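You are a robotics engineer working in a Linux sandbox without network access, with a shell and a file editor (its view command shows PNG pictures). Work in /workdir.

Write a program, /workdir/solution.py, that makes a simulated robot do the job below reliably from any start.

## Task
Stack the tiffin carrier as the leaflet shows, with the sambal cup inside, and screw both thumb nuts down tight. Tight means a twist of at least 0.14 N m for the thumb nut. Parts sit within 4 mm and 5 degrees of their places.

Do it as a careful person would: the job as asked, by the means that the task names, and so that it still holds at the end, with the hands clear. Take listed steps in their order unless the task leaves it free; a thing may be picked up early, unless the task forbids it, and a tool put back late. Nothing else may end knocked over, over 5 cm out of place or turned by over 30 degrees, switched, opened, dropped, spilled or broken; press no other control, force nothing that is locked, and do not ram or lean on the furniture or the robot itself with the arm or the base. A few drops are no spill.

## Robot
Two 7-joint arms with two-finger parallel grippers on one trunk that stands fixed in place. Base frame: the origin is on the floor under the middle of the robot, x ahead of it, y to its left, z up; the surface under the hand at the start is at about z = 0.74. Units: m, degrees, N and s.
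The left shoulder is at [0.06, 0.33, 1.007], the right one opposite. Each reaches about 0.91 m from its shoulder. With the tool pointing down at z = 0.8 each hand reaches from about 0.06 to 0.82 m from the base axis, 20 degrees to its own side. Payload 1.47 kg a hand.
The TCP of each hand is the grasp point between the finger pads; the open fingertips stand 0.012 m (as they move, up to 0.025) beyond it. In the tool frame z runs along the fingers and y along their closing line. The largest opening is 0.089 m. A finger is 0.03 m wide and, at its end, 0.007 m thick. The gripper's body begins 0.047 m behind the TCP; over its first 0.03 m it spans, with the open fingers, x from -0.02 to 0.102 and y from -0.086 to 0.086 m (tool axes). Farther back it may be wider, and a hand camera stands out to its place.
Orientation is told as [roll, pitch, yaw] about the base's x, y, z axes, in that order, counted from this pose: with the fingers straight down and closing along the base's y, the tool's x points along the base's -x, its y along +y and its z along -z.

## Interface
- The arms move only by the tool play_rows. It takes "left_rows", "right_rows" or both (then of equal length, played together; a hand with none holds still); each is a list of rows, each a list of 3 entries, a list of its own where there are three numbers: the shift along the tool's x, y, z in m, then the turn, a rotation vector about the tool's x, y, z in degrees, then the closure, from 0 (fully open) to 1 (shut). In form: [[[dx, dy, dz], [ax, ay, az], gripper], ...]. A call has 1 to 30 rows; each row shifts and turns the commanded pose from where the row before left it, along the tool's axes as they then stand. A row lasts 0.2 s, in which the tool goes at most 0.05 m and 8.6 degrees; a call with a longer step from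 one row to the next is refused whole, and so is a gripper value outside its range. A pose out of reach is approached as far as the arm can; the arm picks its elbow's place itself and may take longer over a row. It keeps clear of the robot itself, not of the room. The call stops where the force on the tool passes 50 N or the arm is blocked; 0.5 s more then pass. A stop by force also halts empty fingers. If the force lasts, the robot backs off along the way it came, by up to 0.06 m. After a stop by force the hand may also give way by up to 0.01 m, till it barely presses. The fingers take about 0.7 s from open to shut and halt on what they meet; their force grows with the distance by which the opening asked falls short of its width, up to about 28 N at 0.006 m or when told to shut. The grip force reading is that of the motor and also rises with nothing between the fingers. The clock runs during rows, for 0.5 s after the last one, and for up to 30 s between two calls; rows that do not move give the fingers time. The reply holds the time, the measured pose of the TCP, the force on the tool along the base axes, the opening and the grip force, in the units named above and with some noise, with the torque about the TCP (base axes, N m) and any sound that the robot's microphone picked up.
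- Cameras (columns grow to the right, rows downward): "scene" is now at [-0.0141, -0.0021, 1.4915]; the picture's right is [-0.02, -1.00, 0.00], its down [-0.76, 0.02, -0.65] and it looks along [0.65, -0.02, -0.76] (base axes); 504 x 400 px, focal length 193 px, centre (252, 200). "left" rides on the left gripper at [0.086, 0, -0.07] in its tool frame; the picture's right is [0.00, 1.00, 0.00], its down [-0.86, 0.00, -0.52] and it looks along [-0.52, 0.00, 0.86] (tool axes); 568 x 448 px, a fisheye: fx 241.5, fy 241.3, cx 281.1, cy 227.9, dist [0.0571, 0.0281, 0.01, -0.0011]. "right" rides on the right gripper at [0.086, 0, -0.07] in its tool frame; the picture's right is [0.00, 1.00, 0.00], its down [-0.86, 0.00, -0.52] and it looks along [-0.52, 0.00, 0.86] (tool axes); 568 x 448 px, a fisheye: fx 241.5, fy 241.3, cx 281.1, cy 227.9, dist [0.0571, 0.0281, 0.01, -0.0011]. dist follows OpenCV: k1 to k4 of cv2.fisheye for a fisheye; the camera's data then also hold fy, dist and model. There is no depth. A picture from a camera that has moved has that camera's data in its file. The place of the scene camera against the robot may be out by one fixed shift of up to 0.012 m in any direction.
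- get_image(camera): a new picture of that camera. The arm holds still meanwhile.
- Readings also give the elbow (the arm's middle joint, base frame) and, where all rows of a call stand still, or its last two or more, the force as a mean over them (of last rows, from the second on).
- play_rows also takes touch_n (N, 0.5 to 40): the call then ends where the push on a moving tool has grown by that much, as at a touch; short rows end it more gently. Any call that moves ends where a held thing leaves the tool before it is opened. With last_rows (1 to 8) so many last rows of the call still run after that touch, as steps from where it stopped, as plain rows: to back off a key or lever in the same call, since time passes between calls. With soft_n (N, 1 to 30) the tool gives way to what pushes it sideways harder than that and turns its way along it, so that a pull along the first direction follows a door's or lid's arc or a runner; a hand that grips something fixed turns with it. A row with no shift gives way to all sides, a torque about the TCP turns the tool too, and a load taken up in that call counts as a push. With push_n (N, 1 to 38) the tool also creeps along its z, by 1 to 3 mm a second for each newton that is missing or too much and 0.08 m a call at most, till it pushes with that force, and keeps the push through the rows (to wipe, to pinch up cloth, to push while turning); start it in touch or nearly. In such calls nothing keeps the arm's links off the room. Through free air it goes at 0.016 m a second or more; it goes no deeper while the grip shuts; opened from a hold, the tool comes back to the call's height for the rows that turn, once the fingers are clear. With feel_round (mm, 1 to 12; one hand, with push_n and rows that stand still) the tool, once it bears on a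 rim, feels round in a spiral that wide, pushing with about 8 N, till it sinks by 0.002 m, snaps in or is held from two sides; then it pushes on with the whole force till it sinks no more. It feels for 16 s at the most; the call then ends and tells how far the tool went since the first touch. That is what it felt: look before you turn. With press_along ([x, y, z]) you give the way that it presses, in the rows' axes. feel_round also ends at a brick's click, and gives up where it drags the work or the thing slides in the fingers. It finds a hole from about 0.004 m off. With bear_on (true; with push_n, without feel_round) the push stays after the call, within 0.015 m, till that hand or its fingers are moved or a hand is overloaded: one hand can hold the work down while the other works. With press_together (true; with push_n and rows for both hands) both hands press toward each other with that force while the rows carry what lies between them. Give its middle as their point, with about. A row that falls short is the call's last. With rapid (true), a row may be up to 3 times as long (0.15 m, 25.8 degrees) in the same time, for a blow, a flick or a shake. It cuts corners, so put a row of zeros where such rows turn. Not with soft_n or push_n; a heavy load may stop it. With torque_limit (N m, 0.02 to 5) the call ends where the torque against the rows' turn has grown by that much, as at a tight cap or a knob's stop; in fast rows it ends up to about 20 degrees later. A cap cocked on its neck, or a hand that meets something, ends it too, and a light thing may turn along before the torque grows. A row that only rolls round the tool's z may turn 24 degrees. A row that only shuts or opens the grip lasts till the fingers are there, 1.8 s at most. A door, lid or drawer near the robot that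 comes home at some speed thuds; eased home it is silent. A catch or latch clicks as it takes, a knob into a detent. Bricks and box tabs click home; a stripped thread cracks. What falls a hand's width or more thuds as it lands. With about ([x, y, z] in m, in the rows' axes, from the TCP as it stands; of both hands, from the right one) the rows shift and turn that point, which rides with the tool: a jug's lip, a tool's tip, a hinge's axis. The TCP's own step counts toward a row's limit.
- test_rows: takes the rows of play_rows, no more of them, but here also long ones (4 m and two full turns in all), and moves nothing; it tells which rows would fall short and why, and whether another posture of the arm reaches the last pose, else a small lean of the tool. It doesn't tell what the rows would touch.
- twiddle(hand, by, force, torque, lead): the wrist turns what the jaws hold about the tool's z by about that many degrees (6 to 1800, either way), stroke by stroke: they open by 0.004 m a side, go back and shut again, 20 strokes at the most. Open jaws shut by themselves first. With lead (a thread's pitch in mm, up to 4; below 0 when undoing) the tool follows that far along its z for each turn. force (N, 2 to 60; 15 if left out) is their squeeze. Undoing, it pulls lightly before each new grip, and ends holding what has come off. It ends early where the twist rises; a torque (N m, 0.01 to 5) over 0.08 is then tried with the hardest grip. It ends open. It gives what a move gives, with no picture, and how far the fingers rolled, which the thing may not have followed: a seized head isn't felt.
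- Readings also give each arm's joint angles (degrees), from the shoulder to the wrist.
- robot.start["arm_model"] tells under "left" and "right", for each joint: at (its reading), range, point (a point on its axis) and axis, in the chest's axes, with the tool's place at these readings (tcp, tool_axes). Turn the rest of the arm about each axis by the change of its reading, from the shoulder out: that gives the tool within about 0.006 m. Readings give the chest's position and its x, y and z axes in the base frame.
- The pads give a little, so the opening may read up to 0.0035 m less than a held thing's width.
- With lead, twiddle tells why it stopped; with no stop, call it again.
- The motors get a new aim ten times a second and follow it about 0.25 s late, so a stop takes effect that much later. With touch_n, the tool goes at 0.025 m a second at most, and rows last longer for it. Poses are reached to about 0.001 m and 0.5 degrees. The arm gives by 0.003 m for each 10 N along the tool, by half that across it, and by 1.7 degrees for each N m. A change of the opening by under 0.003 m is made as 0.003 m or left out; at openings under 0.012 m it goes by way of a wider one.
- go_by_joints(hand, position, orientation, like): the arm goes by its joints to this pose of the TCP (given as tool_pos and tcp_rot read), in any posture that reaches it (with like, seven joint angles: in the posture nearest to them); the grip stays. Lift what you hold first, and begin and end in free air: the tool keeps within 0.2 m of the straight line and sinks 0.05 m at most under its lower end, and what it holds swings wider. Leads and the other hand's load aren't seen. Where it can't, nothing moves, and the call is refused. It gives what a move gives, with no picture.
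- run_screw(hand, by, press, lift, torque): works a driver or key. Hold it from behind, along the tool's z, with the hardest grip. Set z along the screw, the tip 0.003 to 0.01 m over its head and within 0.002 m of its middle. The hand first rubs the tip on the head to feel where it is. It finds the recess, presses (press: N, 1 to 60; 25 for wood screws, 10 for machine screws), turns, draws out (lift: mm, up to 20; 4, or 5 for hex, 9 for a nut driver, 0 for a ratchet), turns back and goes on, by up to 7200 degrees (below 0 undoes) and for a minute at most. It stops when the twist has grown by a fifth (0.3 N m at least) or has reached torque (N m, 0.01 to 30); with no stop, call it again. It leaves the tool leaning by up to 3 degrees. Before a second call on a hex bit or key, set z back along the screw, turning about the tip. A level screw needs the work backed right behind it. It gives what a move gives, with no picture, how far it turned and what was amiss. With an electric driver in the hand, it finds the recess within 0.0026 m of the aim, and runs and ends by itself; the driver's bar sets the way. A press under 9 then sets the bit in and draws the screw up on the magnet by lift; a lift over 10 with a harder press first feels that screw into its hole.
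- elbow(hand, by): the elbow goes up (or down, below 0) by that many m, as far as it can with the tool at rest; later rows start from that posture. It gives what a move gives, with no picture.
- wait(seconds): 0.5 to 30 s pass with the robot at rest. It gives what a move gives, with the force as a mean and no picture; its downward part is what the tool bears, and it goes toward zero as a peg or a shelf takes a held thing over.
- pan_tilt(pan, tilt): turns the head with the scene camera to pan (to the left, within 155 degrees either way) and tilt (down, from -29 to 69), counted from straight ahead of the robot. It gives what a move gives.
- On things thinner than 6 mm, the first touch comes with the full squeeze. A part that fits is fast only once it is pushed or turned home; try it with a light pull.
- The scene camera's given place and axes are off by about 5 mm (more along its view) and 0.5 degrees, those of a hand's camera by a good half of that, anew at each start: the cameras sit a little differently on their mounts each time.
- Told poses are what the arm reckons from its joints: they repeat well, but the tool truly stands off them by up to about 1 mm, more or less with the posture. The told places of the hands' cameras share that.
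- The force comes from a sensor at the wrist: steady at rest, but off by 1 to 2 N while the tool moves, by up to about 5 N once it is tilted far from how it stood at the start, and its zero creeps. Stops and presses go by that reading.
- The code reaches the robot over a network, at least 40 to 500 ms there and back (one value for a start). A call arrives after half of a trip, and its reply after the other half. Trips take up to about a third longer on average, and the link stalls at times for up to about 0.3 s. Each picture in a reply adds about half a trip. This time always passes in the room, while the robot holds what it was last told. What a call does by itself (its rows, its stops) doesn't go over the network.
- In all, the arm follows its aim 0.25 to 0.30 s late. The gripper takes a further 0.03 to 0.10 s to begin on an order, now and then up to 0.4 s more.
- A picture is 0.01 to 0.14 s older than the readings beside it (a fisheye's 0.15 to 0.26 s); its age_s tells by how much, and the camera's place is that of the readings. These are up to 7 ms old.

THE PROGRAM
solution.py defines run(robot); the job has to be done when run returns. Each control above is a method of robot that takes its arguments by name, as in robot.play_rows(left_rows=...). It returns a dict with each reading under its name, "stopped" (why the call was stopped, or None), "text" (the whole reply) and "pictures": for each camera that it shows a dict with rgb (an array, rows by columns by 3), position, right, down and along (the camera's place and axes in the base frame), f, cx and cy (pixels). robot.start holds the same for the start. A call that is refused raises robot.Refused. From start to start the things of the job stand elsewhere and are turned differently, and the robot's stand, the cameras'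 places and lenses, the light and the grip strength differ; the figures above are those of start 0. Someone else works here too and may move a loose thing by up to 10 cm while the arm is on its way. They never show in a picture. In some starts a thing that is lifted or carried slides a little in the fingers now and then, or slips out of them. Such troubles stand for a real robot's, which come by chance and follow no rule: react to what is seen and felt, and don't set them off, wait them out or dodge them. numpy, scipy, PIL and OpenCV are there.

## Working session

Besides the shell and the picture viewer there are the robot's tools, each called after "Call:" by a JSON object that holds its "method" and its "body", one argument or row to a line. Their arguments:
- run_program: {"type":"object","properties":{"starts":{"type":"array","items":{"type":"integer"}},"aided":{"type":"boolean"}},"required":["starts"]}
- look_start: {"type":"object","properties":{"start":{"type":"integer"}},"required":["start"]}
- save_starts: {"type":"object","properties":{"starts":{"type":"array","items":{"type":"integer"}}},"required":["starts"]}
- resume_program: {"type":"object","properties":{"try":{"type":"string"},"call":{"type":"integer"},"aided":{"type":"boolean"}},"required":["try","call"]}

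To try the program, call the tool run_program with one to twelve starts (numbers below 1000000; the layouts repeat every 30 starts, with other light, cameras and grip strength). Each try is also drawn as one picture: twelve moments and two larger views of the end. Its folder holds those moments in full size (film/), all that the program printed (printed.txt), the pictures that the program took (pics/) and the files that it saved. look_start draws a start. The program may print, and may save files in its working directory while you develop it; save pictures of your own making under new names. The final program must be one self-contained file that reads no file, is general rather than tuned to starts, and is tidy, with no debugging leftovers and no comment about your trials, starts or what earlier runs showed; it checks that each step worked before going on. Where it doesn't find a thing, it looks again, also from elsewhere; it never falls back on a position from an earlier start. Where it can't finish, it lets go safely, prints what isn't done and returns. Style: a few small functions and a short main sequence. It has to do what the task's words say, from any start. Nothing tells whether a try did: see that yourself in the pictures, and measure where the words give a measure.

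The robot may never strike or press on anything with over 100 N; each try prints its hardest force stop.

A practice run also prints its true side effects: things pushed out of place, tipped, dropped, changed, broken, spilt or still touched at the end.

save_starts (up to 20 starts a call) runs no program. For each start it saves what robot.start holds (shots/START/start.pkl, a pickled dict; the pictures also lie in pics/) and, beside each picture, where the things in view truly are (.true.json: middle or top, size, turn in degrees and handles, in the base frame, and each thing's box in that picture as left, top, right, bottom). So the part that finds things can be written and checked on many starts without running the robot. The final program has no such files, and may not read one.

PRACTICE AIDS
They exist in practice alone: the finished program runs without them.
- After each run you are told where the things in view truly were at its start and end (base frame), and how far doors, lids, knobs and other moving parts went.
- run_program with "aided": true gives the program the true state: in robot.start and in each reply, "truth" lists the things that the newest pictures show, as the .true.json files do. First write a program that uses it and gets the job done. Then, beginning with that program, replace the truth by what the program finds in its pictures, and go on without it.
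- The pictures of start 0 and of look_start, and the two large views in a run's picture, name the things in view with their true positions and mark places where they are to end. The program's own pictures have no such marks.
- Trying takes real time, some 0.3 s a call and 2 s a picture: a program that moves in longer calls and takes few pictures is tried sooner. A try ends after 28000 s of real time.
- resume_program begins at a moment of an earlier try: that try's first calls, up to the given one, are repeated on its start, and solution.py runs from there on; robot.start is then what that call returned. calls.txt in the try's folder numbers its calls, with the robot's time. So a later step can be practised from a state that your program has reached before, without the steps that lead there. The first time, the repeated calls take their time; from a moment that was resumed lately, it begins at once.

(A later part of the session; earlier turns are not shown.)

```bash
cd /workdir && ls && wc -l src/*.py dev/harness.py dev/tail.py && cat dev/mk.sh && cat src/a_geometry.py src/b_vision.py
```

```text
dev
pics
runs
shots
solution.py
src
start0
view
  292 src/a_geometry.py
  164 src/b_vision.py
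  130 src/c_arm.py
  207 src/d_find.py
  269 src/e_task.py
   37 dev/harness.py
   39 dev/tail.py
 1138 total
#!/bin/bash
cd /workdir; cat "$@" > solution.py; python3 -c "import ast;ast.parse(open('solution.py').read())"; wc -l solution.py
"""Stack the tiffin carrier as its leaflet shows and screw both thumb nuts tight.

Each part is found by fitting the edges of its shape to the hand cameras' pictures.
It is measured again in the fingers and then lowered on to its place by touch.
Lengths are in m, angles in degrees, and poses are 4 x 4 matrices in the base frame.
"""
import contextlib
import itertools

import cv2
import numpy as np
from scipy import fft, ndimage
from scipy.spatial.transform import Rotation

TABLE = 0.740
CRUISE = TABLE + 0.285
ROD_X = 0.078
TRAY_HALF = (0.150, 0.135)
TRAY_FLOOR = 0.004
FULL_OPENING = 0.0887


# ---------------------------------------------------------------- poses

def shift(x=0.0, y=0.0, z=0.0):
    pose = np.eye(4)
    pose[:3, 3] = x, y, z
    return pose


def spin(x=0.0, y=0.0, z=0.0):
    pose = np.eye(4)
    pose[:3, :3] = Rotation.from_rotvec([x, y, z], degrees=True).as_matrix()
    return pose


def nudge(step):
    """The pose of a shift (three numbers) and a rotation vector (three more)."""
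    return shift(*step[:3]) @ spin(*step[3:])


def step_between(a, b):
    """The shift and rotation vector, in a's axes, that lead from a to b."""
    rel = np.linalg.inv(a) @ b
    return np.r_[rel[:3, 3], Rotation.from_matrix(rel[:3, :3]).as_rotvec(degrees=True)]


def raised(pose, by):
    return shift(z=by) @ pose


def upright(pose, z):
    return shift(*pose[:2, 3], z) @ spin(z=heading(pose))


def carry(pose, points):
    return points @ pose[:3, :3].T + pose[:3, 3]


def heading(pose):
    return np.degrees(np.arctan2(-pose[0, 1], pose[1, 1]))


def tilt(pose):
    return np.degrees(np.arccos(min(1.0, abs(pose[2, 2]))))


def apart(a, b):
    return np.hypot(*(a[:2, 3] - b[:2, 3]))


def unit(vectors):
    return vectors / (np.linalg.norm(vectors, axis=-1, keepdims=True) + 1e-12)


def spin_about(pose, yaw):
    """The pose turned on the spot, about the upright."""
    return shift(*pose[:3, 3]) @ spin(z=yaw) @ shift(*-pose[:3, 3]) @ pose


def wrap(angle, period=360.0):
    return (angle + period / 2) % period - period / 2


DOWN = spin(y=180)
CAMERA = shift(0.086, 0, -0.07) @ spin(y=-31) @ spin(z=90)


# ---------------------------------------------------------------- shapes
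# An edge is a row of short strokes (n x 2 x 3). A shape gives two lists of edges for an eye
# in its own axes: those with a dark side, which lies to their left, and those of any contrast.

def circle(radius, z, x=0.0):
    count = int(np.clip(2 * np.pi * radius / 0.002, 16, 90))
    angle = np.linspace(0, 2 * np.pi, count, endpoint=False)[:, None] + [-0.01, 0.01]
    return np.stack([x + radius * np.cos(angle), radius * np.sin(angle), z + 0 * angle], -1)


def line(a, b, spacing=0.003):
    a, b = np.array(a), np.array(b)
    count = max(2, round(np.linalg.norm(b - a) / spacing))
    along = (np.arange(count)[:, None] + [0.45, 0.55]) / count
    return a + along[..., None] * (b - a)


def outline(radius, near_z, far_z, eye):
    """A circle whose side towards the eye lies at another height than the rest."""
    edge = circle(radius, far_z)
    middle = edge.mean(1)[:, :2]
    edge[((eye[:2] - middle) * middle).sum(1) > 0, :, 2] = near_z
    return edge


def rounded(half_x, half_y, radius, z):
    """A rectangle with round corners."""
    x, y, corners = half_x - radius, half_y - radius, circle(radius, z)[1::3]
    sides = [line((s * x, s * half_y, z), (-s * x, s * half_y, z), 0.005) for s in (1, -1)]
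    sides += [line((s * half_x, -s * y, z), (s * half_x, s * y, z), 0.005) for s in (1, -1)]
    return np.concatenate(sides + [corners + np.sign(corners[:, :1]) * [x, y, 0]])


def flanks(a, b, radius, eye, spacing=0.003):
    """The two silhouettes of a round bar."""
    axis = line(a, b, spacing)
    along = unit(np.subtract(b, a))
    out = eye - a - np.dot(eye - a, along) * along
    rise = radius / max(np.linalg.norm(out), 1.01 * radius)
    out = unit(out)
    side = np.cross(along, out) * np.sqrt(1 - rise ** 2)
    return np.concatenate([axis + radius * (rise * out + side), axis[:, ::-1] + radius * (rise * out - side)])


def frame_edges(eye):
    plain = [circle(0.066, 0.011), circle(0.058, 0.011)]
    for s in (1, -1):
        x = s * ROD_X
        plain += [line((s * 0.09, -0.011, 0.0035), (s * 0.09, 0.011, 0.0035)),
                  flanks((x, 0, 0.02), (x, 0, 0.178), 0.0039, eye, 0.004),
                  flanks((x, 0, 0.194), (x, 0, 0.211), 0.0027, eye, 0.001)]
        plain += [line((s * 0.069, y, 0.0035), (s * 0.089, y, 0.0035)) for y in (0.0115, -0.0115)]
    return [], plain


def tin_edges(eye):
    dark = [outline(0.0624, 0.0558, 0.058, eye), outline(0.0589, 0.058, 0.0554, eye)[:, ::-1]]
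    plain = []
    for s in (1, -1):
        ring = circle(0.0098, 0.0536, s * ROD_X)
        plain += [ring[abs(ring[:, 0, 0]) > 0.0705], circle(0.0051, 0.0536, s * ROD_X)]
        plain += [line((s * 0.064, y, 0.0536), (s * 0.069, y, 0.0536), 0.002) for y in (0.0052, -0.0052)]
    return dark, plain


def cup_edges(eye):
    return [], [circle(0.026, 0.034), circle(0.0229, 0.034)]


def lid_edges(eye):
    return [outline(0.0623, 0.007, 0.0095, eye), outline(0.0249, 0.020, 0.0317, eye)], []


def handle_edges(eye):
    dark = [flanks((-0.025, 0, 0.0426), (0.025, 0, 0.0426), 0.0083, eye, 0.0012)]
    plain = []
    for s in (1, -1):
        plain += [circle(0.004, 0.0043, s * ROD_X),
                  line((s * 0.0908, -0.012, 0.0043), (s * 0.0908, 0.012, 0.0043), 0.002),
                  line((-0.09, s * 0.0128, 0.0043), (0.09, s * 0.0128, 0.0043), 0.005),
                  flanks((s * 0.036, 0, 0.012), (s * 0.036, 0, 0.032), 0.0039, eye)]
    return dark, plain


def nut_edges(eye):
    foot = outline(0.0138, 0.0055, 0.016, eye)
    return [foot[foot[:, 0, 2] < 0.01]], [circle(0.0135, 0.016), circle(0.0031, 0.016)]


def tray_edges(eye):
    x, y = TRAY_HALF
    return [rounded(x, y, 0.017, 0.013)[:, ::-1], rounded(x - 0.003, y - 0.003, 0.014, 0.013)], []


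def box(low, high):
    """A convex solid, as planes (normal, offset) that are negative inside."""
    return np.c_[np.r_[np.eye(3), -np.eye(3)], np.r_[np.negative(high), low]]


def drum(radius, low, high, x=0.0):
    angle = np.linspace(0, 2 * np.pi, 24, endpoint=False)
    wall = np.c_[np.cos(angle), np.sin(angle), 0 * angle, -radius - x * np.cos(angle)]
    return np.r_[wall, [[0, 0, 1, -high], [0, 0, -1, low]]]


def fingertips(opening):
    """How far the fingertips stand beyond the TCP."""
    return 0.055 * np.sqrt(1 - (opening / 0.11 - 0.155) ** 2) - 0.030


def gripper_solids(opening):
    tip, half = fingertips(opening), opening / 2
    solids = [box((-0.04, -0.1, -0.15), (0.04, 0.1, -0.040))]
    for mirror in ([1, 1, 1, 1], [1, -1, 1, 1]):
        solids += [box((-0.017, half, tip - 0.045), (0.017, half + 0.015, tip + 0.002)) * mirror,
                   box((-0.019, half - 0.003, -0.06), (0.019, half + 0.028, tip - 0.036)) * mirror,
                   box((-0.019, half - 0.02, -0.06), (0.019, half + 0.06, tip - 0.052)) * mirror]
    return solids


def hand_solids(opening, width):
    """The room that the gripper and its camera need to close from this opening on a thing."""
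    return gripper_solids(opening) + gripper_solids(width) + [box((0.04, -0.025, -0.13), (0.105, 0.025, -0.045))]


def moved(solids, pose):
    return [planes @ np.linalg.inv(pose) for planes in solids]


def distance(solids, points):
    """Roughly the least distance between the solids and the points; negative where they overlap."""
    return min(((points @ planes[:, :3].T + planes[:, 3]).max(1).min() for planes in solids), default=1.0)


class Shape:
    """Edges and solids about the middle of a thing's foot; x runs from rod to rod. The fingers hold
    it across width, along its y, with their tips at one of the holds."""

    def __init__(self, edges, solids, radius, is_round, width, holds):
        self.edge_lists, self.solids, self.radius, self.is_round = edges, solids, radius, is_round
        self.width, self.holds = width, holds
        self.turns = [spin(z=yaw) for yaw in range(0, 360, 30 if is_round else 180)]

    def edges(self, eye=(0, 1e-6, 100.0)):
        """All strokes, and for each whether its left side is dark."""
        dark, plain = self.edge_lists(np.array(eye))
        strokes = np.concatenate(dark + plain)
        return strokes, np.arange(len(strokes)) < sum(map(len, dark))

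    def points(self):
        return self.edges()[0][:, 0]


def pair(radius, low, high):
    return [drum(radius, low, high, x) for x in (ROD_X, -ROD_X)]


FRAME = Shape(frame_edges, [drum(0.065, 0, 0.010), *pair(0.002, 0, 0.212)], 0.09, False,
              0.008, [shift(ROD_X, 0, 0.155) @ spin(z=yaw) for yaw in (90, -90)])
TIN = Shape(tin_edges, [drum(0.0615, 0, 0.055), *pair(0.0105, 0.041, 0.0533)], 0.088, False,
            0.0064, [shift(0, y, 0.028) for y in (0.0605, -0.0605)])
CUP = Shape(cup_edges, [drum(0.024, 0, 0.033)], 0.026, True, 0.0516, [shift(z=0.020)])
LID = Shape(lid_edges, [drum(0.061, 0, 0.0065), drum(0.05, 0, 0.014), drum(0.024, 0, 0.031)], 0.0625, True,
            0.0497, [shift(z=0.021)])
HANDLE = Shape(handle_edges, [box((-0.092, -0.014, 0), (0.092, 0.014, 0.004)),
                              box((-0.04, -0.0058, 0.0368), (0.04, 0.0058, 0.0484))], 0.091, False,
               0.0167, [shift(z=0.026)])
NUT = Shape(nut_edges, [drum(0.0132, 0.006, 0.0155)], 0.014, True,
            0.028, [shift(x, 0, z) for z in (0.005, 0.0115) for x in (0, 0.005, -0.005)])
TRAY = Shape(tray_edges, [], 0.2, False, 0, [])


class Thing:
    """In the frame's axes, seat is where it belongs and entry the height from which it is lowered there."""

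    def __init__(self, name, shape, seat=(0, 0, 0), entry=0.0):
        self.name, self.shape, self.seat, self.entry = name, shape, np.array(seat), entry
        self.pose = None

    def solids(self):
        return moved(self.shape.solids, self.pose)

    def points(self):
        return carry(self.pose, self.shape.points())

    def covers(self, other):
        """Whether, seen from above, the other thing reaches into this one."""
        if self.shape is other.shape and apart(self.pose, other.pose) < self.shape.radius:
            return True
        walls = moved([planes[planes[:, 2] == 0] for planes in self.shape.solids], self.pose)
        return other.shape is not TRAY and distance(walls, np.r_[other.points(), [other.pose[:3, 3]]]) < -0.007


def assembly(parts):
    """The shape of the frame with these parts in their seats."""
    def edges(eye):
        dark, plain = frame_edges(eye)
        for part in parts:
            more_dark, more_plain = part.shape.edge_lists(eye - part.seat)
            dark, plain = dark + [e + part.seat for e in more_dark], plain + [e + part.seat for e in more_plain]
        return dark, plain

    solids = FRAME.solids + [planes for part in parts for planes in moved(part.shape.solids, shift(*part.seat))]
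    return Shape(edges, solids, FRAME.radius, False, FRAME.width, FRAME.holds)

# ---------------------------------------------------------------- seeing

def sample(image, spots):
    flat = spots.reshape(-1, spots.shape[-2], 2).astype(np.float32)
    return cv2.remap(image, flat, None, cv2.INTER_LINEAR).reshape(spots.shape[:-1] + image.shape[2:])


def grain(image):
    """For each pixel a complex number: twice the angle of its edge's normal, sized 0 to 1 by clearness."""
    across, down = (cv2.Sobel(image, -1, *order) / 8 for order in ((1, 0), (0, 1)))
    doubled = ((across + 1j * down) ** 2).sum(2)
    energy = (across ** 2 + down ** 2).sum(2)
    floor = 4 + 3 * np.percentile(energy[energy > 0], 30) if energy.any() else 1
    return ndimage.gaussian_filter(doubled, 0.8) / (ndimage.gaussian_filter(energy, 0.8) + floor)


class View:
    """A picture of a hand's fisheye camera; mount is the correction of the camera's told place."""

    def __init__(self, picture, tool, opening, mount):
        self.picture, self.told, self.mount = picture, tool @ CAMERA, mount
        self.blockers = moved(gripper_solids(opening), tool)
        self.image = cv2.GaussianBlur(picture["rgb"].astype(np.float32), (0, 0), 0.7)
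        self.grain = grain(self.image)
        self.glare = ndimage.minimum_filter(self.image.min(2), 3) > 245

    def camera(self):
        return self.told @ nudge(self.mount)

    def project(self, points, camera=None):
        lens = self.picture
        x, y, z = np.moveaxis(carry(np.linalg.inv(self.camera() if camera is None else camera), points), -1, 0)
        radius = np.hypot(x, y) + 1e-12
        angle = np.minimum(np.arctan2(radius, z), 1.6)
        scale = angle * np.polyval([*lens["dist"][::-1], 1], angle ** 2) / radius
        return np.stack([lens["f"] * scale * x + lens["cx"], lens["fy"] * scale * y + lens["cy"]], -1)

    def shows(self, points, solids=()):
        """Which of the points lie in the picture with nothing in front of them."""
        spots, (rows, columns) = self.project(points), self.image.shape[:2]
        off = abs(spots - [columns / 2, rows / 2])
        seen = (off < [columns / 2 - 5, rows / 2 - 5]).all(-1) & (np.hypot(off[..., 0], off[..., 1]) < 0.48 * columns)
        for planes in [*self.blockers, *solids]:
            here, there = points @ planes[:, :3].T + planes[:, 3], planes @ self.camera()[:, 3]
            crossing = here / np.where(here == there, 1e-12, here - there)
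            enters = np.where(here >= there, crossing, 0).max(-1, initial=0)
            leaves = np.where(here < there, crossing, 1).min(-1, initial=1)
            seen &= enters >= leaves
        return seen

    def edges_of(self, shape, pose, solids):
        """The shape's visible strokes, their dark flags, their pixels and their unit normals."""
        eye = (np.linalg.inv(pose) @ self.camera())[:3, 3]
        strokes, dark = shape.edges(eye)
        end_on = abs((unit(strokes[:, 1] - strokes[:, 0]) * unit(strokes[:, 0] - eye)).sum(1)) > 0.99
        seen = self.shows(carry(pose, strokes.mean(1)), moved(shape.solids, pose) + list(solids)) & ~end_on
        ends = self.project(carry(pose, strokes[seen]))
        normals = unit(ends[:, 1] - ends[:, 0])[:, ::-1] * [-1, 1]
        return strokes[seen].mean(1), dark[seen], ends.mean(1), normals

    def snap(self, spots, normals, dark, width):
        """How far along its normal each spot's best edge lies, and how much to trust it."""
        steps = np.arange(-width - 1.5, width + 1.6, 0.5)
        beside = np.arange(-1, 2)[:, None, None, None] * (normals[:, ::-1] * [-1, 1])[:, None]
        profile = sample(self.image, spots[:, None] + steps[:, None] * normals[:, None] + beside).mean(0)
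        slope = profile[:, 2:] - profile[:, :-2]
        strength = np.where(dark[:, None], slope.sum(2) / 3 ** 0.5, np.linalg.norm(slope, axis=2))
        before, at, after = strength[:, :-2], strength[:, 1:-1], strength[:, 2:]
        peaks = np.where((at >= before) & (at >= after) & (at > 3), at, 0)
        best = np.arange(len(spots)), np.argmax(np.sqrt(peaks) * np.exp(-(steps[2:-2] / width) ** 2), 1)
        bend = np.minimum(before[best] - 2 * at[best] + after[best], -1e-6)
        offset = steps[2:-2][best[1]] + np.clip((before[best] - after[best]) / bend / 4, -0.25, 0.25)
        return offset, peaks[best] ** 2 / (peaks[best] ** 2 + 80)

    def colours(self, points, solids):
        return sample(self.image, self.project(points)[None])[0, self.shows(points, solids)]

    def plan(self, centre, z, cells, cell):
        """The points of a square patch of the level plane z, and the picture's colours there."""
        offsets = (np.arange(cells) - cells // 2) * cell
        points = np.stack(np.broadcast_arrays(centre[0] + offsets, centre[1] + offsets[:, None], z), -1)
        return points, sample(self.image, self.project(points))


def fit(shape, pose, views, spread, widths=(6, 4, 3, 2, 1.5), solids=(), mount_spread=(0,) * 6):
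    """The pose that lays the shape's edges on those of the views. spread says how far it may be out,
    as a step in its own axes. With mount_spread the views' shared mount is corrected too."""
    spread = np.r_[spread, mount_spread].astype(float)
    free, amount = np.flatnonzero(spread), np.zeros(12)
    mount, first_mount = views[0].mount, views[0].mount.copy()
    for width in widths:
        found = []
        for view in views:
            points, dark, spots, normals = view.edges_of(shape, pose @ nudge(amount[:6] * spread[:6]), solids)
            if len(points):
                offset, trust = view.snap(spots, normals, dark, width)
                found.append((view, points, spots + offset[:, None] * normals, normals, trust))
        if not found:
            break

        def misses(values):
            body, camera = pose @ nudge(values[:6]), nudge(first_mount + values[6:])
            return np.concatenate([((view.project(carry(body, points), view.told @ camera) - aims) * normals).sum(1)
                                   for view, points, aims, normals, _ in found])

        miss = misses(amount * spread)
        slopes = np.stack([misses((amount + 1e-3 * np.eye(12)[i]) * spread) - miss for i in free], 1) / 1e-3
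        trust, change = np.concatenate([entry[4] for entry in found]), np.zeros(len(free))
        for _ in range(4):
            weighted = slopes.T * trust / (1 + (3 * (miss + slopes @ change) / width) ** 2) / (width / 1.5) ** 2
            change = -np.linalg.solve(weighted @ slopes + np.eye(len(free)), weighted @ miss + amount[free])
        amount[free] += change
        mount[:] = first_mount + amount[6:] * spread[6:]
    return pose @ nudge(amount[:6] * spread[:6])


def match(shape, pose, views, solids=()):
    """How well the views show the shape at this pose: near 1 for a clear fit, near 0 for none."""
    marks = []
    for view in views:
        _, dark, spots, normals = view.edges_of(shape, pose, solids)
        if len(spots):
            column, row = np.round(spots).astype(int).T
            agree = (view.grain[row, column] * (normals @ [1, -1j]) ** 2).real
            offset, trust = view.snap(spots, normals, dark, 2)
            agree = np.where((abs(offset) < 1.2) & (trust > 0), agree, np.minimum(agree, 0))
            marks.extend(agree[~view.glare[row, column]])
    return sum(marks) / max(len(marks), 40)


def best_fit(shape, starts, views, spread, widths=(12, 9, 6, 4, 3, 2, 1.5), solids=()):
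    """The score and pose of the best of the fits from several starts."""
    poses = [fit(shape, start, views, spread, widths, solids) for start in starts]
    return max(((match(shape, pose, views, solids), pose) for pose in poses), key=lambda entry: entry[0],
               default=(0, None))


def candidates(shape, view, centre, reach, z, count, cell=0.0015):
    """The upright poses at height z, within reach of centre, where the shape's level edges fit best."""
    strokes, _ = shape.edges()
    strokes = strokes[abs(strokes[:, 0, 2] - strokes[:, 1, 2]) < 1e-9]
    heights = np.round(strokes[:, 0, 2] / 0.006)
    cells = fft.next_fast_len(int(2 * (reach + shape.radius) / cell))
    layers = []
    for height in np.unique(heights):
        points, colours = view.plan(centre, z + strokes[heights == height, 0, 2].mean(), cells, cell)
        seen = cv2.resize(view.shows(points[::4, ::4]).astype(np.float32), (cells, cells))
        layers.append((strokes[heights == height] @ [1, 1j, 0] / cell, fft.fft2(grain(colours) * seen)))
    yaws = [0] if shape.is_round else np.arange(0, 180, 3)
    scores = []
    for yaw in yaws:
        spectrum = 0
        for ends, layer in layers:
            ends = ends * np.exp(1j * np.radians(yaw))
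            middle, along = np.round(ends.mean(1)), ends[:, 1] - ends[:, 0]
            stencil = np.zeros((cells, cells), np.complex64)
            np.add.at(stencil, (middle.imag.astype(int), middle.real.astype(int)), -(along / abs(along)) ** 2)
            spectrum = spectrum + layer * fft.fft2(stencil).conj()
        scores.append(fft.ifft2(spectrum).real)
    best = np.max(scores, 0) * (abs(points[..., :2] - centre).max(-1) < reach)
    tops = np.argwhere((best == ndimage.maximum_filter(best, 15)) & (best > 0.2 * len(strokes)))
    tops = sorted(map(tuple, tops), key=lambda top: -best[top])[:count]
    return [shift(*points[top][:2], z) @ spin(z=yaws[np.argmax([s[top] for s in scores])]) for top in tops]
```

```bash
cd /workdir && cat src/c_arm.py src/d_find.py
```

```text
# ---------------------------------------------------------------- moving

class Failed(Exception):
    """A step that did not work."""


class Arm:
    def __init__(self, robot, side):
        self.robot, self.side, self.reading = robot, side, robot.start
        self.sign = 1 if side == "left" else -1
        self.shoulder = np.array([0.06, 0.33 * self.sign, 1.007])
        self.mount, self.closure, self.load = np.zeros(6), 0.0, None

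    def read(self, name):
        return np.array(self.reading[f"{self.side}_{name}"])

    def pose(self):
        pose = shift(*self.read("tool_pos"))
        pose[:3, :3] = Rotation.from_euler("xyz", self.read("tcp_rot"), degrees=True).as_matrix()
        return pose @ DOWN

    def carries(self):
        return self.load is not None and self.read("opening") > 0.003

    def wrist(self, pose):
        return carry(pose, np.array([0, 0, -0.2468])) - self.shoulder

    def bearing(self, pose):
        return np.degrees(np.arctan2(*self.wrist(pose)[1::-1]))

    def twist(self, pose):
        """How far the last joint stands from its middle, where the camera is on the far side."""
        return wrap(heading(pose) - self.bearing(pose) - 180)

    def slack(self, pose):
        """How much farther the arm could reach."""
        x, y, z = self.wrist(pose)
        return 0.649 - np.hypot(np.hypot(x, y) - 0.076, z)

    def within_reach(self, pose):
        while self.slack(pose) < 0.004:
            pose = spin(z=self.bearing(pose)) @ shift(x=-0.003) @ spin(z=-self.bearing(pose)) @ pose
        return pose

    def over(self, point, twist=0):
        """The pose with the fingers straight down at this point."""
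        return shift(*point) @ spin(z=self.bearing(shift(*point) @ DOWN) + 180 + twist) @ DOWN

    def play(self, steps, **options):
        """Plays the steps as rows and tells whether they all ran."""
        rows = [[list(step[:3]), list(step[3:]), self.closure] for step in np.array(steps, float).tolist()]
        for first in range(0, len(rows), 30):
            self.reading = self.robot.play_rows(**{f"{self.side}_rows": rows[first:first + 30]}, **options)
            if self.reading["stopped"]:
                return False
        return True

    def go(self, goal, stride=0.04, **options):
        """A straight move that turns the way round which the last joint has room for."""
        start = self.pose()
        turn = wrap(heading(goal) - heading(start))
        ahead = self.sign * self.read("joint angles")[6] + turn - self.bearing(goal) + self.bearing(start)
        turn += 360 * round((self.twist(goal) - ahead) / 360)
        way, lean = goal[:3, 3] - start[:3, 3], step_between(spin(z=turn) @ start, goal)[3:]
        count = int(max(np.linalg.norm(way) / stride, (abs(turn) + np.linalg.norm(lean)) / 8)) + 1
        poses = [spin(z=turn * t) @ start @ spin(*lean * t) for t in np.linspace(0, 1, count + 1)]
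        for index, pose in enumerate(poses):
            pose[:3, 3] = start[:3, 3] + way * index / count
        return self.play([step_between(a, b) for a, b in zip(poses, poses[1:])], **options)

    def move(self, goal):
        if not self.go(goal):
            raise Failed(self.reading["stopped"])

    def posture(self, pose):
        """Rough joint angles for the pose that keep the elbow from swinging out to the side."""
        x, y, z = self.wrist(pose)
        out, turn = np.hypot(x, y) - 0.076, -self.sign * self.bearing(pose)
        span = min(np.hypot(out, z), 0.648)
        lean = 80 - np.degrees(np.arctan2(z, out) + np.arccos((span ** 2 - 0.0347) / (0.5954 * span)))
        first = np.sign(lean) * max(np.sign(lean) * turn, np.clip(2 * abs(lean) - 20, 0, 25))
        return [float(angle) for angle in (first, lean, turn - first, 100 - lean, 0, 75, self.sign * self.twist(pose))]

    def swing(self, goal):
        """A move by the joints, or a straight one where that is refused."""
        orientation = Rotation.from_matrix((goal @ DOWN)[:3, :3]).as_euler("xyz", degrees=True)
        try:
            self.reading = self.robot.go_by_joints(hand=self.side, position=goal[:3, 3].tolist(),
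                                                   orientation=orientation.tolist(), like=self.posture(goal))
        except self.robot.Refused:
            return self.move(goal)
        if self.reading["stopped"]:
            raise Failed(self.reading["stopped"])

    def travel(self, goal):
        """Up, across at a height that clears the carrier, and down."""
        below = CRUISE - self.pose()[2, 3]
        if below > (0.035 if self.load is None else 0.003):
            self.move(self.within_reach(raised(self.pose(), below)))
        below = max(0, CRUISE - goal[2, 3])
        (self.swing if self.load is None else self.move)(self.within_reach(raised(goal, below)))
        if below > 0.001:
            self.move(self.within_reach(goal))

    def feel_down(self, goal):
        """Moves slowly towards goal and tells whether something was touched on the way."""
        return not self.go(goal, stride=0.005, touch_n=4)

    def rest(self):
        self.reading = self.robot.wait(seconds=0.5)

    def settle(self, goal):
        """Moves, then takes out what is left, in the whole millimetres and half degrees that the arm goes by."""
        self.move(goal)
        self.rest()
        now = self.pose()
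        way = np.round(goal[:3, 3] - now[:3, 3], 3)
        turn = np.round(2 * now[:3, :3] @ step_between(now, goal)[3:]) / 2
        if way.any() or turn.any():
            self.play([np.r_[way @ now[:3, :3], turn @ now[:3, :3]]])

    def grip(self, opening):
        self.closure = float(np.clip(1 - opening / FULL_OPENING, 0, 1))
        self.play([np.zeros(6)])

    def look(self):
        self.rest()
        picture = self.robot.get_image(camera=self.side)["pictures"][self.side]
        return View(picture, self.pose(), self.read("opening"), self.mount)

# ---------------------------------------------------------------- finding

SURE, CLEAR, FAINT = 0.50, 0.38, 0.28
LOOKOUTS = [(0.54, 0.22), (0.62, 0.12), (0.62, 0.40), (0.50, 0.36), (0.68, 0.28)]
ROUGH, FINE = (6, 4, 3, 2, 1.5), (3, 2, 1.5, 1.5)


class Bench:
    """The arms, the things, and the parts that are on the frame so far."""

    def __init__(self, robot):
        self.robot, self.arms = robot, [Arm(robot, "left"), Arm(robot, "right")]
        self.frame = Thing("frame", FRAME)
        self.trays = [Thing("tray", TRAY), Thing("tray", TRAY)]
        self.parts = [Thing("green tin", TIN, (0, 0, 0.005), 0.178),
                      Thing("yellow tin", TIN, (0, 0, 0.057), 0.178),
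                      Thing("red tin", TIN, (0, 0, 0.109), 0.178),
                      Thing("sambal cup", CUP, (0, 0, 0.117), 0.175),
                      Thing("lid", LID, (0, 0, 0.161), 0.185),
                      Thing("handle", HANDLE, (0, 0, 0.1927), 0.220)]
        self.nuts = [Thing("first thumb nut", NUT, (ROD_X, 0, 0.204), 0.219),
                     Thing("second thumb nut", NUT, (-ROD_X, 0, 0.204), 0.219)]
        self.stacked, self.tightened = [], []
        self.measured, self.lookouts = None, itertools.cycle(LOOKOUTS)

    def loose(self):
        return [part for part in self.parts + self.nuts if part not in self.stacked]

    def others(self, thing):
        things = [self.frame] + self.trays + self.loose()
        return [other for other in things if other is not thing and other.pose is not None]

    def solids_round(self, thing):
        return [planes for other in self.others(thing) for planes in other.solids()]

    def seat(self, part):
        return self.frame.pose @ shift(*part.seat)

    def lane(self):
        """The line between the two arms' sides of the table."""
        return 0.0 if self.frame.pose is None else self.frame.pose[1, 3]

    def arm_for(self, thing):
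        return self.arms[int(thing.pose[1, 3] < self.lane())]

    def make_way(self, arm):
        """Parks the other arm beside the frame."""
        for other in self.arms:
            _, y, z = other.pose()[:3, 3]
            if other is not arm and ((y - self.lane()) * other.sign < 0.28 or z < CRUISE - 0.01):
                other.travel(other.over((0.48, self.lane() + 0.30 * other.sign, CRUISE + 0.025)))


def standing(shape):
    """How far out a first guess at a standing thing's pose may be."""
    return [0.004, 0.004, 0.002, 0, 0, 0 if shape.is_round else 3]


def sightings(shape, view, centre):
    """The scores and poses of all that looks like the shape standing on the table."""
    for start in candidates(shape, view, centre, 0.33, TABLE + 0.002, 12):
        score, pose = best_fit(shape, [start], [view], standing(shape), ROUGH)
        yield score * min(1, view.shows(carry(pose, shape.points())).mean() / 0.8), shape, pose


def allot(bench, things, seen, least):
    """Gives the clearest sightings to the things, the large ones first, so that no two overlap."""
    for thing in things:
        thing.pose = None
    for score, shape, pose in sorted(seen, key=lambda entry: (entry[1].radius > 0.05, entry[0]), reverse=True):
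        thing = next((thing for thing in things if thing.shape is shape and thing.pose is None), None)
        if thing and score > least:
            thing.pose = pose
            if any(thing.covers(other) or other.covers(thing) for other in bench.others(thing)):
                thing.pose = None


def wall_hue(bench, tin, views):
    """The hue of a tin's wall, in which the most colourful spots count most; nan if too little of it shows."""
    wall = np.concatenate([circle(0.0618, z)[:, 0] for z in (0.02, 0.028, 0.036, 0.044)])
    solids = bench.solids_round(None) + moved([drum(0.066, 0.052, 0.058)], tin.pose)
    colours = np.concatenate([view.colours(carry(tin.pose, wall), solids) for view in views])
    tints = colours @ np.exp(2j * np.pi * np.arange(3) / 3) / (colours.max(1) + 1)
    return np.angle((tints * abs(tints) ** 2).sum(), deg=True) if len(tints) >= 100 else np.nan


def sort_tins(bench, tins, views):
    """Deals the tins' poses out by colour, from green to red; unless the colours differ clearly, none is found."""
    hues = np.array([np.nan if tin.pose is None else wall_hue(bench, tin, views) for tin in tins])
    distinct = np.isfinite(hues).all() and (np.diff(np.sort(hues)) > 10).all()
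    for tin, pose in zip(tins, [tins[index].pose for index in np.argsort(-hues)]):
        tin.pose = pose if distinct else None


def search(bench, wanted):
    """Looks down with both hands, from one place after another, until the things and the trays are found."""
    things, views, seen, frame = wanted + bench.trays, [], [], bench.frame
    before = {thing: thing.pose for thing in things + [frame]}
    for least in np.linspace(SURE, FAINT, len(LOOKOUTS)):
        x, aside = next(bench.lookouts)
        for arm in bench.arms:
            y = bench.lane() + aside * arm.sign
            bench.make_way(arm)
            arm.travel(arm.over((x, y, TABLE + 0.41)) @ spin(y=22) @ shift(*-CAMERA[:3, 3]))
            views.append(arm.look())
            for shape in {thing.shape for thing in things}:
                seen += sightings(shape, views[-1], (0.56, y))
        allot(bench, things, seen, least)
        sort_tins(bench, [thing for thing in wanted if thing.shape is TIN], views)
        missing = [thing for thing in things if thing.pose is None]
        for thing in missing:
            thing.pose = before[thing]
        if before[frame] is not None and abs(wrap(heading(frame.pose) - heading(before[frame]))) > 90:
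            frame.pose = frame.pose @ spin(z=180)
        if not missing:
            break
    if set(missing) & set(wanted):
        raise Failed("cannot find the " + ", ".join(thing.name for thing in missing))


def recognise(bench, thing, view, reach, least):
    """Corrects the pose of a standing thing from the view; it has to show near where it was."""
    shape = thing.shape
    starts = candidates(shape, view, thing.pose[:2, 3], reach, TABLE + 0.002, 3)
    score, pose = best_fit(shape, starts, [view], standing(shape), ROUGH, bench.solids_round(thing))
    if score < least:
        raise Failed(f"the {thing.name} is not where it was seen")
    turn = 0 if shape.is_round else wrap(heading(pose) - heading(thing.pose), 180)
    thing.pose = shift(*pose[:3, 3]) @ spin(z=heading(thing.pose) + turn)


def stand_on_ground(bench, part, view):
    """Measures the nearest tray, and the part again at the height of what it stands on."""
    trays = [tray for tray in bench.trays if tray.pose is not None]
    if not trays:
        return
    tray = min(trays, key=lambda tray: apart(tray.pose, part.pose))
    tray.pose = fit(TRAY, upright(tray.pose, TABLE), [view], [0.004, 0.004, 0, 0, 0, 1], (9, 6, 4, 3, 2),
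                    bench.solids_round(tray))
    inside = (abs(step_between(tray.pose, part.pose)[:2]) < TRAY_HALF).all()
    pose = upright(part.pose, TABLE + TRAY_FLOOR * inside)
    if part.shape.is_round:
        pose = spin_about(pose, wrap(heading(tray.pose) - heading(pose), 30))
    part.pose = fit(part.shape, pose, [view], np.multiply(standing(part.shape), [1, 1, 0, 0, 0, 1]), ROUGH,
                    bench.solids_round(part))


def look_round(bench, arm, spot, twists):
    """Views from above the spot with the hand turned to each of the twists."""
    bench.make_way(arm)
    if abs(twists[-1] - arm.twist(arm.pose())) < abs(twists[0] - arm.twist(arm.pose())):
        twists = twists[::-1]
    views = []
    for twist in twists:
        pose = arm.within_reach(arm.over((*spot[:2, 3], TABLE + 0.27), twist))
        (arm.move if views else arm.travel)(pose)
        views.append(arm.look())
    return views


def calibrate(bench, arm):
    """Works out how the camera really sits on the hand, from three views of the frame."""
    frame, views, places = bench.frame, look_round(bench, arm, bench.frame.pose, (-90, 0, 90)), []
    for view in views:
        recognise(bench, frame, view, 0.04, FAINT)
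        places.append(fit(FRAME, frame.pose, [view], [0.005, 0.005, 0.006, 0, 0, 3])[:3, 3] - [0, 0, TABLE])
    causes = np.concatenate([np.c_[np.eye(3)[:, :2], -view.camera()[:3, :3]] for view in views])
    x, y, *offset = np.linalg.lstsq(causes, np.concatenate(places), rcond=None)[0]
    arm.mount[:3] += offset
    frame.pose = fit(FRAME, shift(x, y, TABLE) @ spin(z=heading(frame.pose)), views,
                     [0.004, 0.004, 0.0005, 0, 0, 2], (10, 8, 6, 5, 4, 3, 2, 1.5), mount_spread=[0.003] * 3 + [0.5] * 3)
    if match(FRAME, frame.pose, views) < CLEAR:
        arm.mount[:] = 0
        raise Failed("the views of the frame do not agree")
    bench.measured = (arm, 0)


def inspect(bench, arm, part):
    """Measures the carrier from above the part's seat, as a whole and then by its rods; the part may be missing."""
    frame, others, bench.measured = bench.frame, [other for other in bench.stacked if other is not part], None
    for lost in (False, True):
        if lost:
            search(bench, [frame])
        views = look_round(bench, arm, bench.seat(part), (-45, 45))
        starts = [upright(frame.pose, TABLE) @ spin(z=yaw) for yaw in (0, -5, 5, -10, 10)]
        fits = [(*best_fit(shape, starts, views, [0.005, 0.005, 0, 0, 0, 3]), shape)
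                for shape in (assembly(others), assembly(others + [part]))]
        score, pose, shape = max(fits, key=lambda entry: entry[0])
        if score > FAINT:
            frame.pose = fit(FRAME, pose, views, [0.001, 0.001, 0, 0, 0, 0.7], FINE, moved(shape.solids, pose))
            bench.measured = (arm, part.seat[0])
            return views
    raise Failed("the carrier is not where it was seen")


def check_seated(bench, arm, part, least=FAINT):
    """Counts the part as stacked if it shows in its seat."""
    views, seat = inspect(bench, arm, part), bench.seat(part)
    spread = [0.003, 0.003, 0.004, 2, 2, 0 if part.shape.is_round else 2]
    score, pose = best_fit(part.shape, [seat], views, spread, ROUGH)
    if score < least or apart(pose, seat) > 0.004 or not -0.007 < (pose - seat)[2, 3] < 0.004 or tilt(pose) > 4:
        raise Failed(f"the {part.name} does not sit in its place")
    part.pose = pose
    if part not in bench.stacked:
        bench.stacked.append(part)
        bench.frame.shape = assembly(bench.stacked)
```

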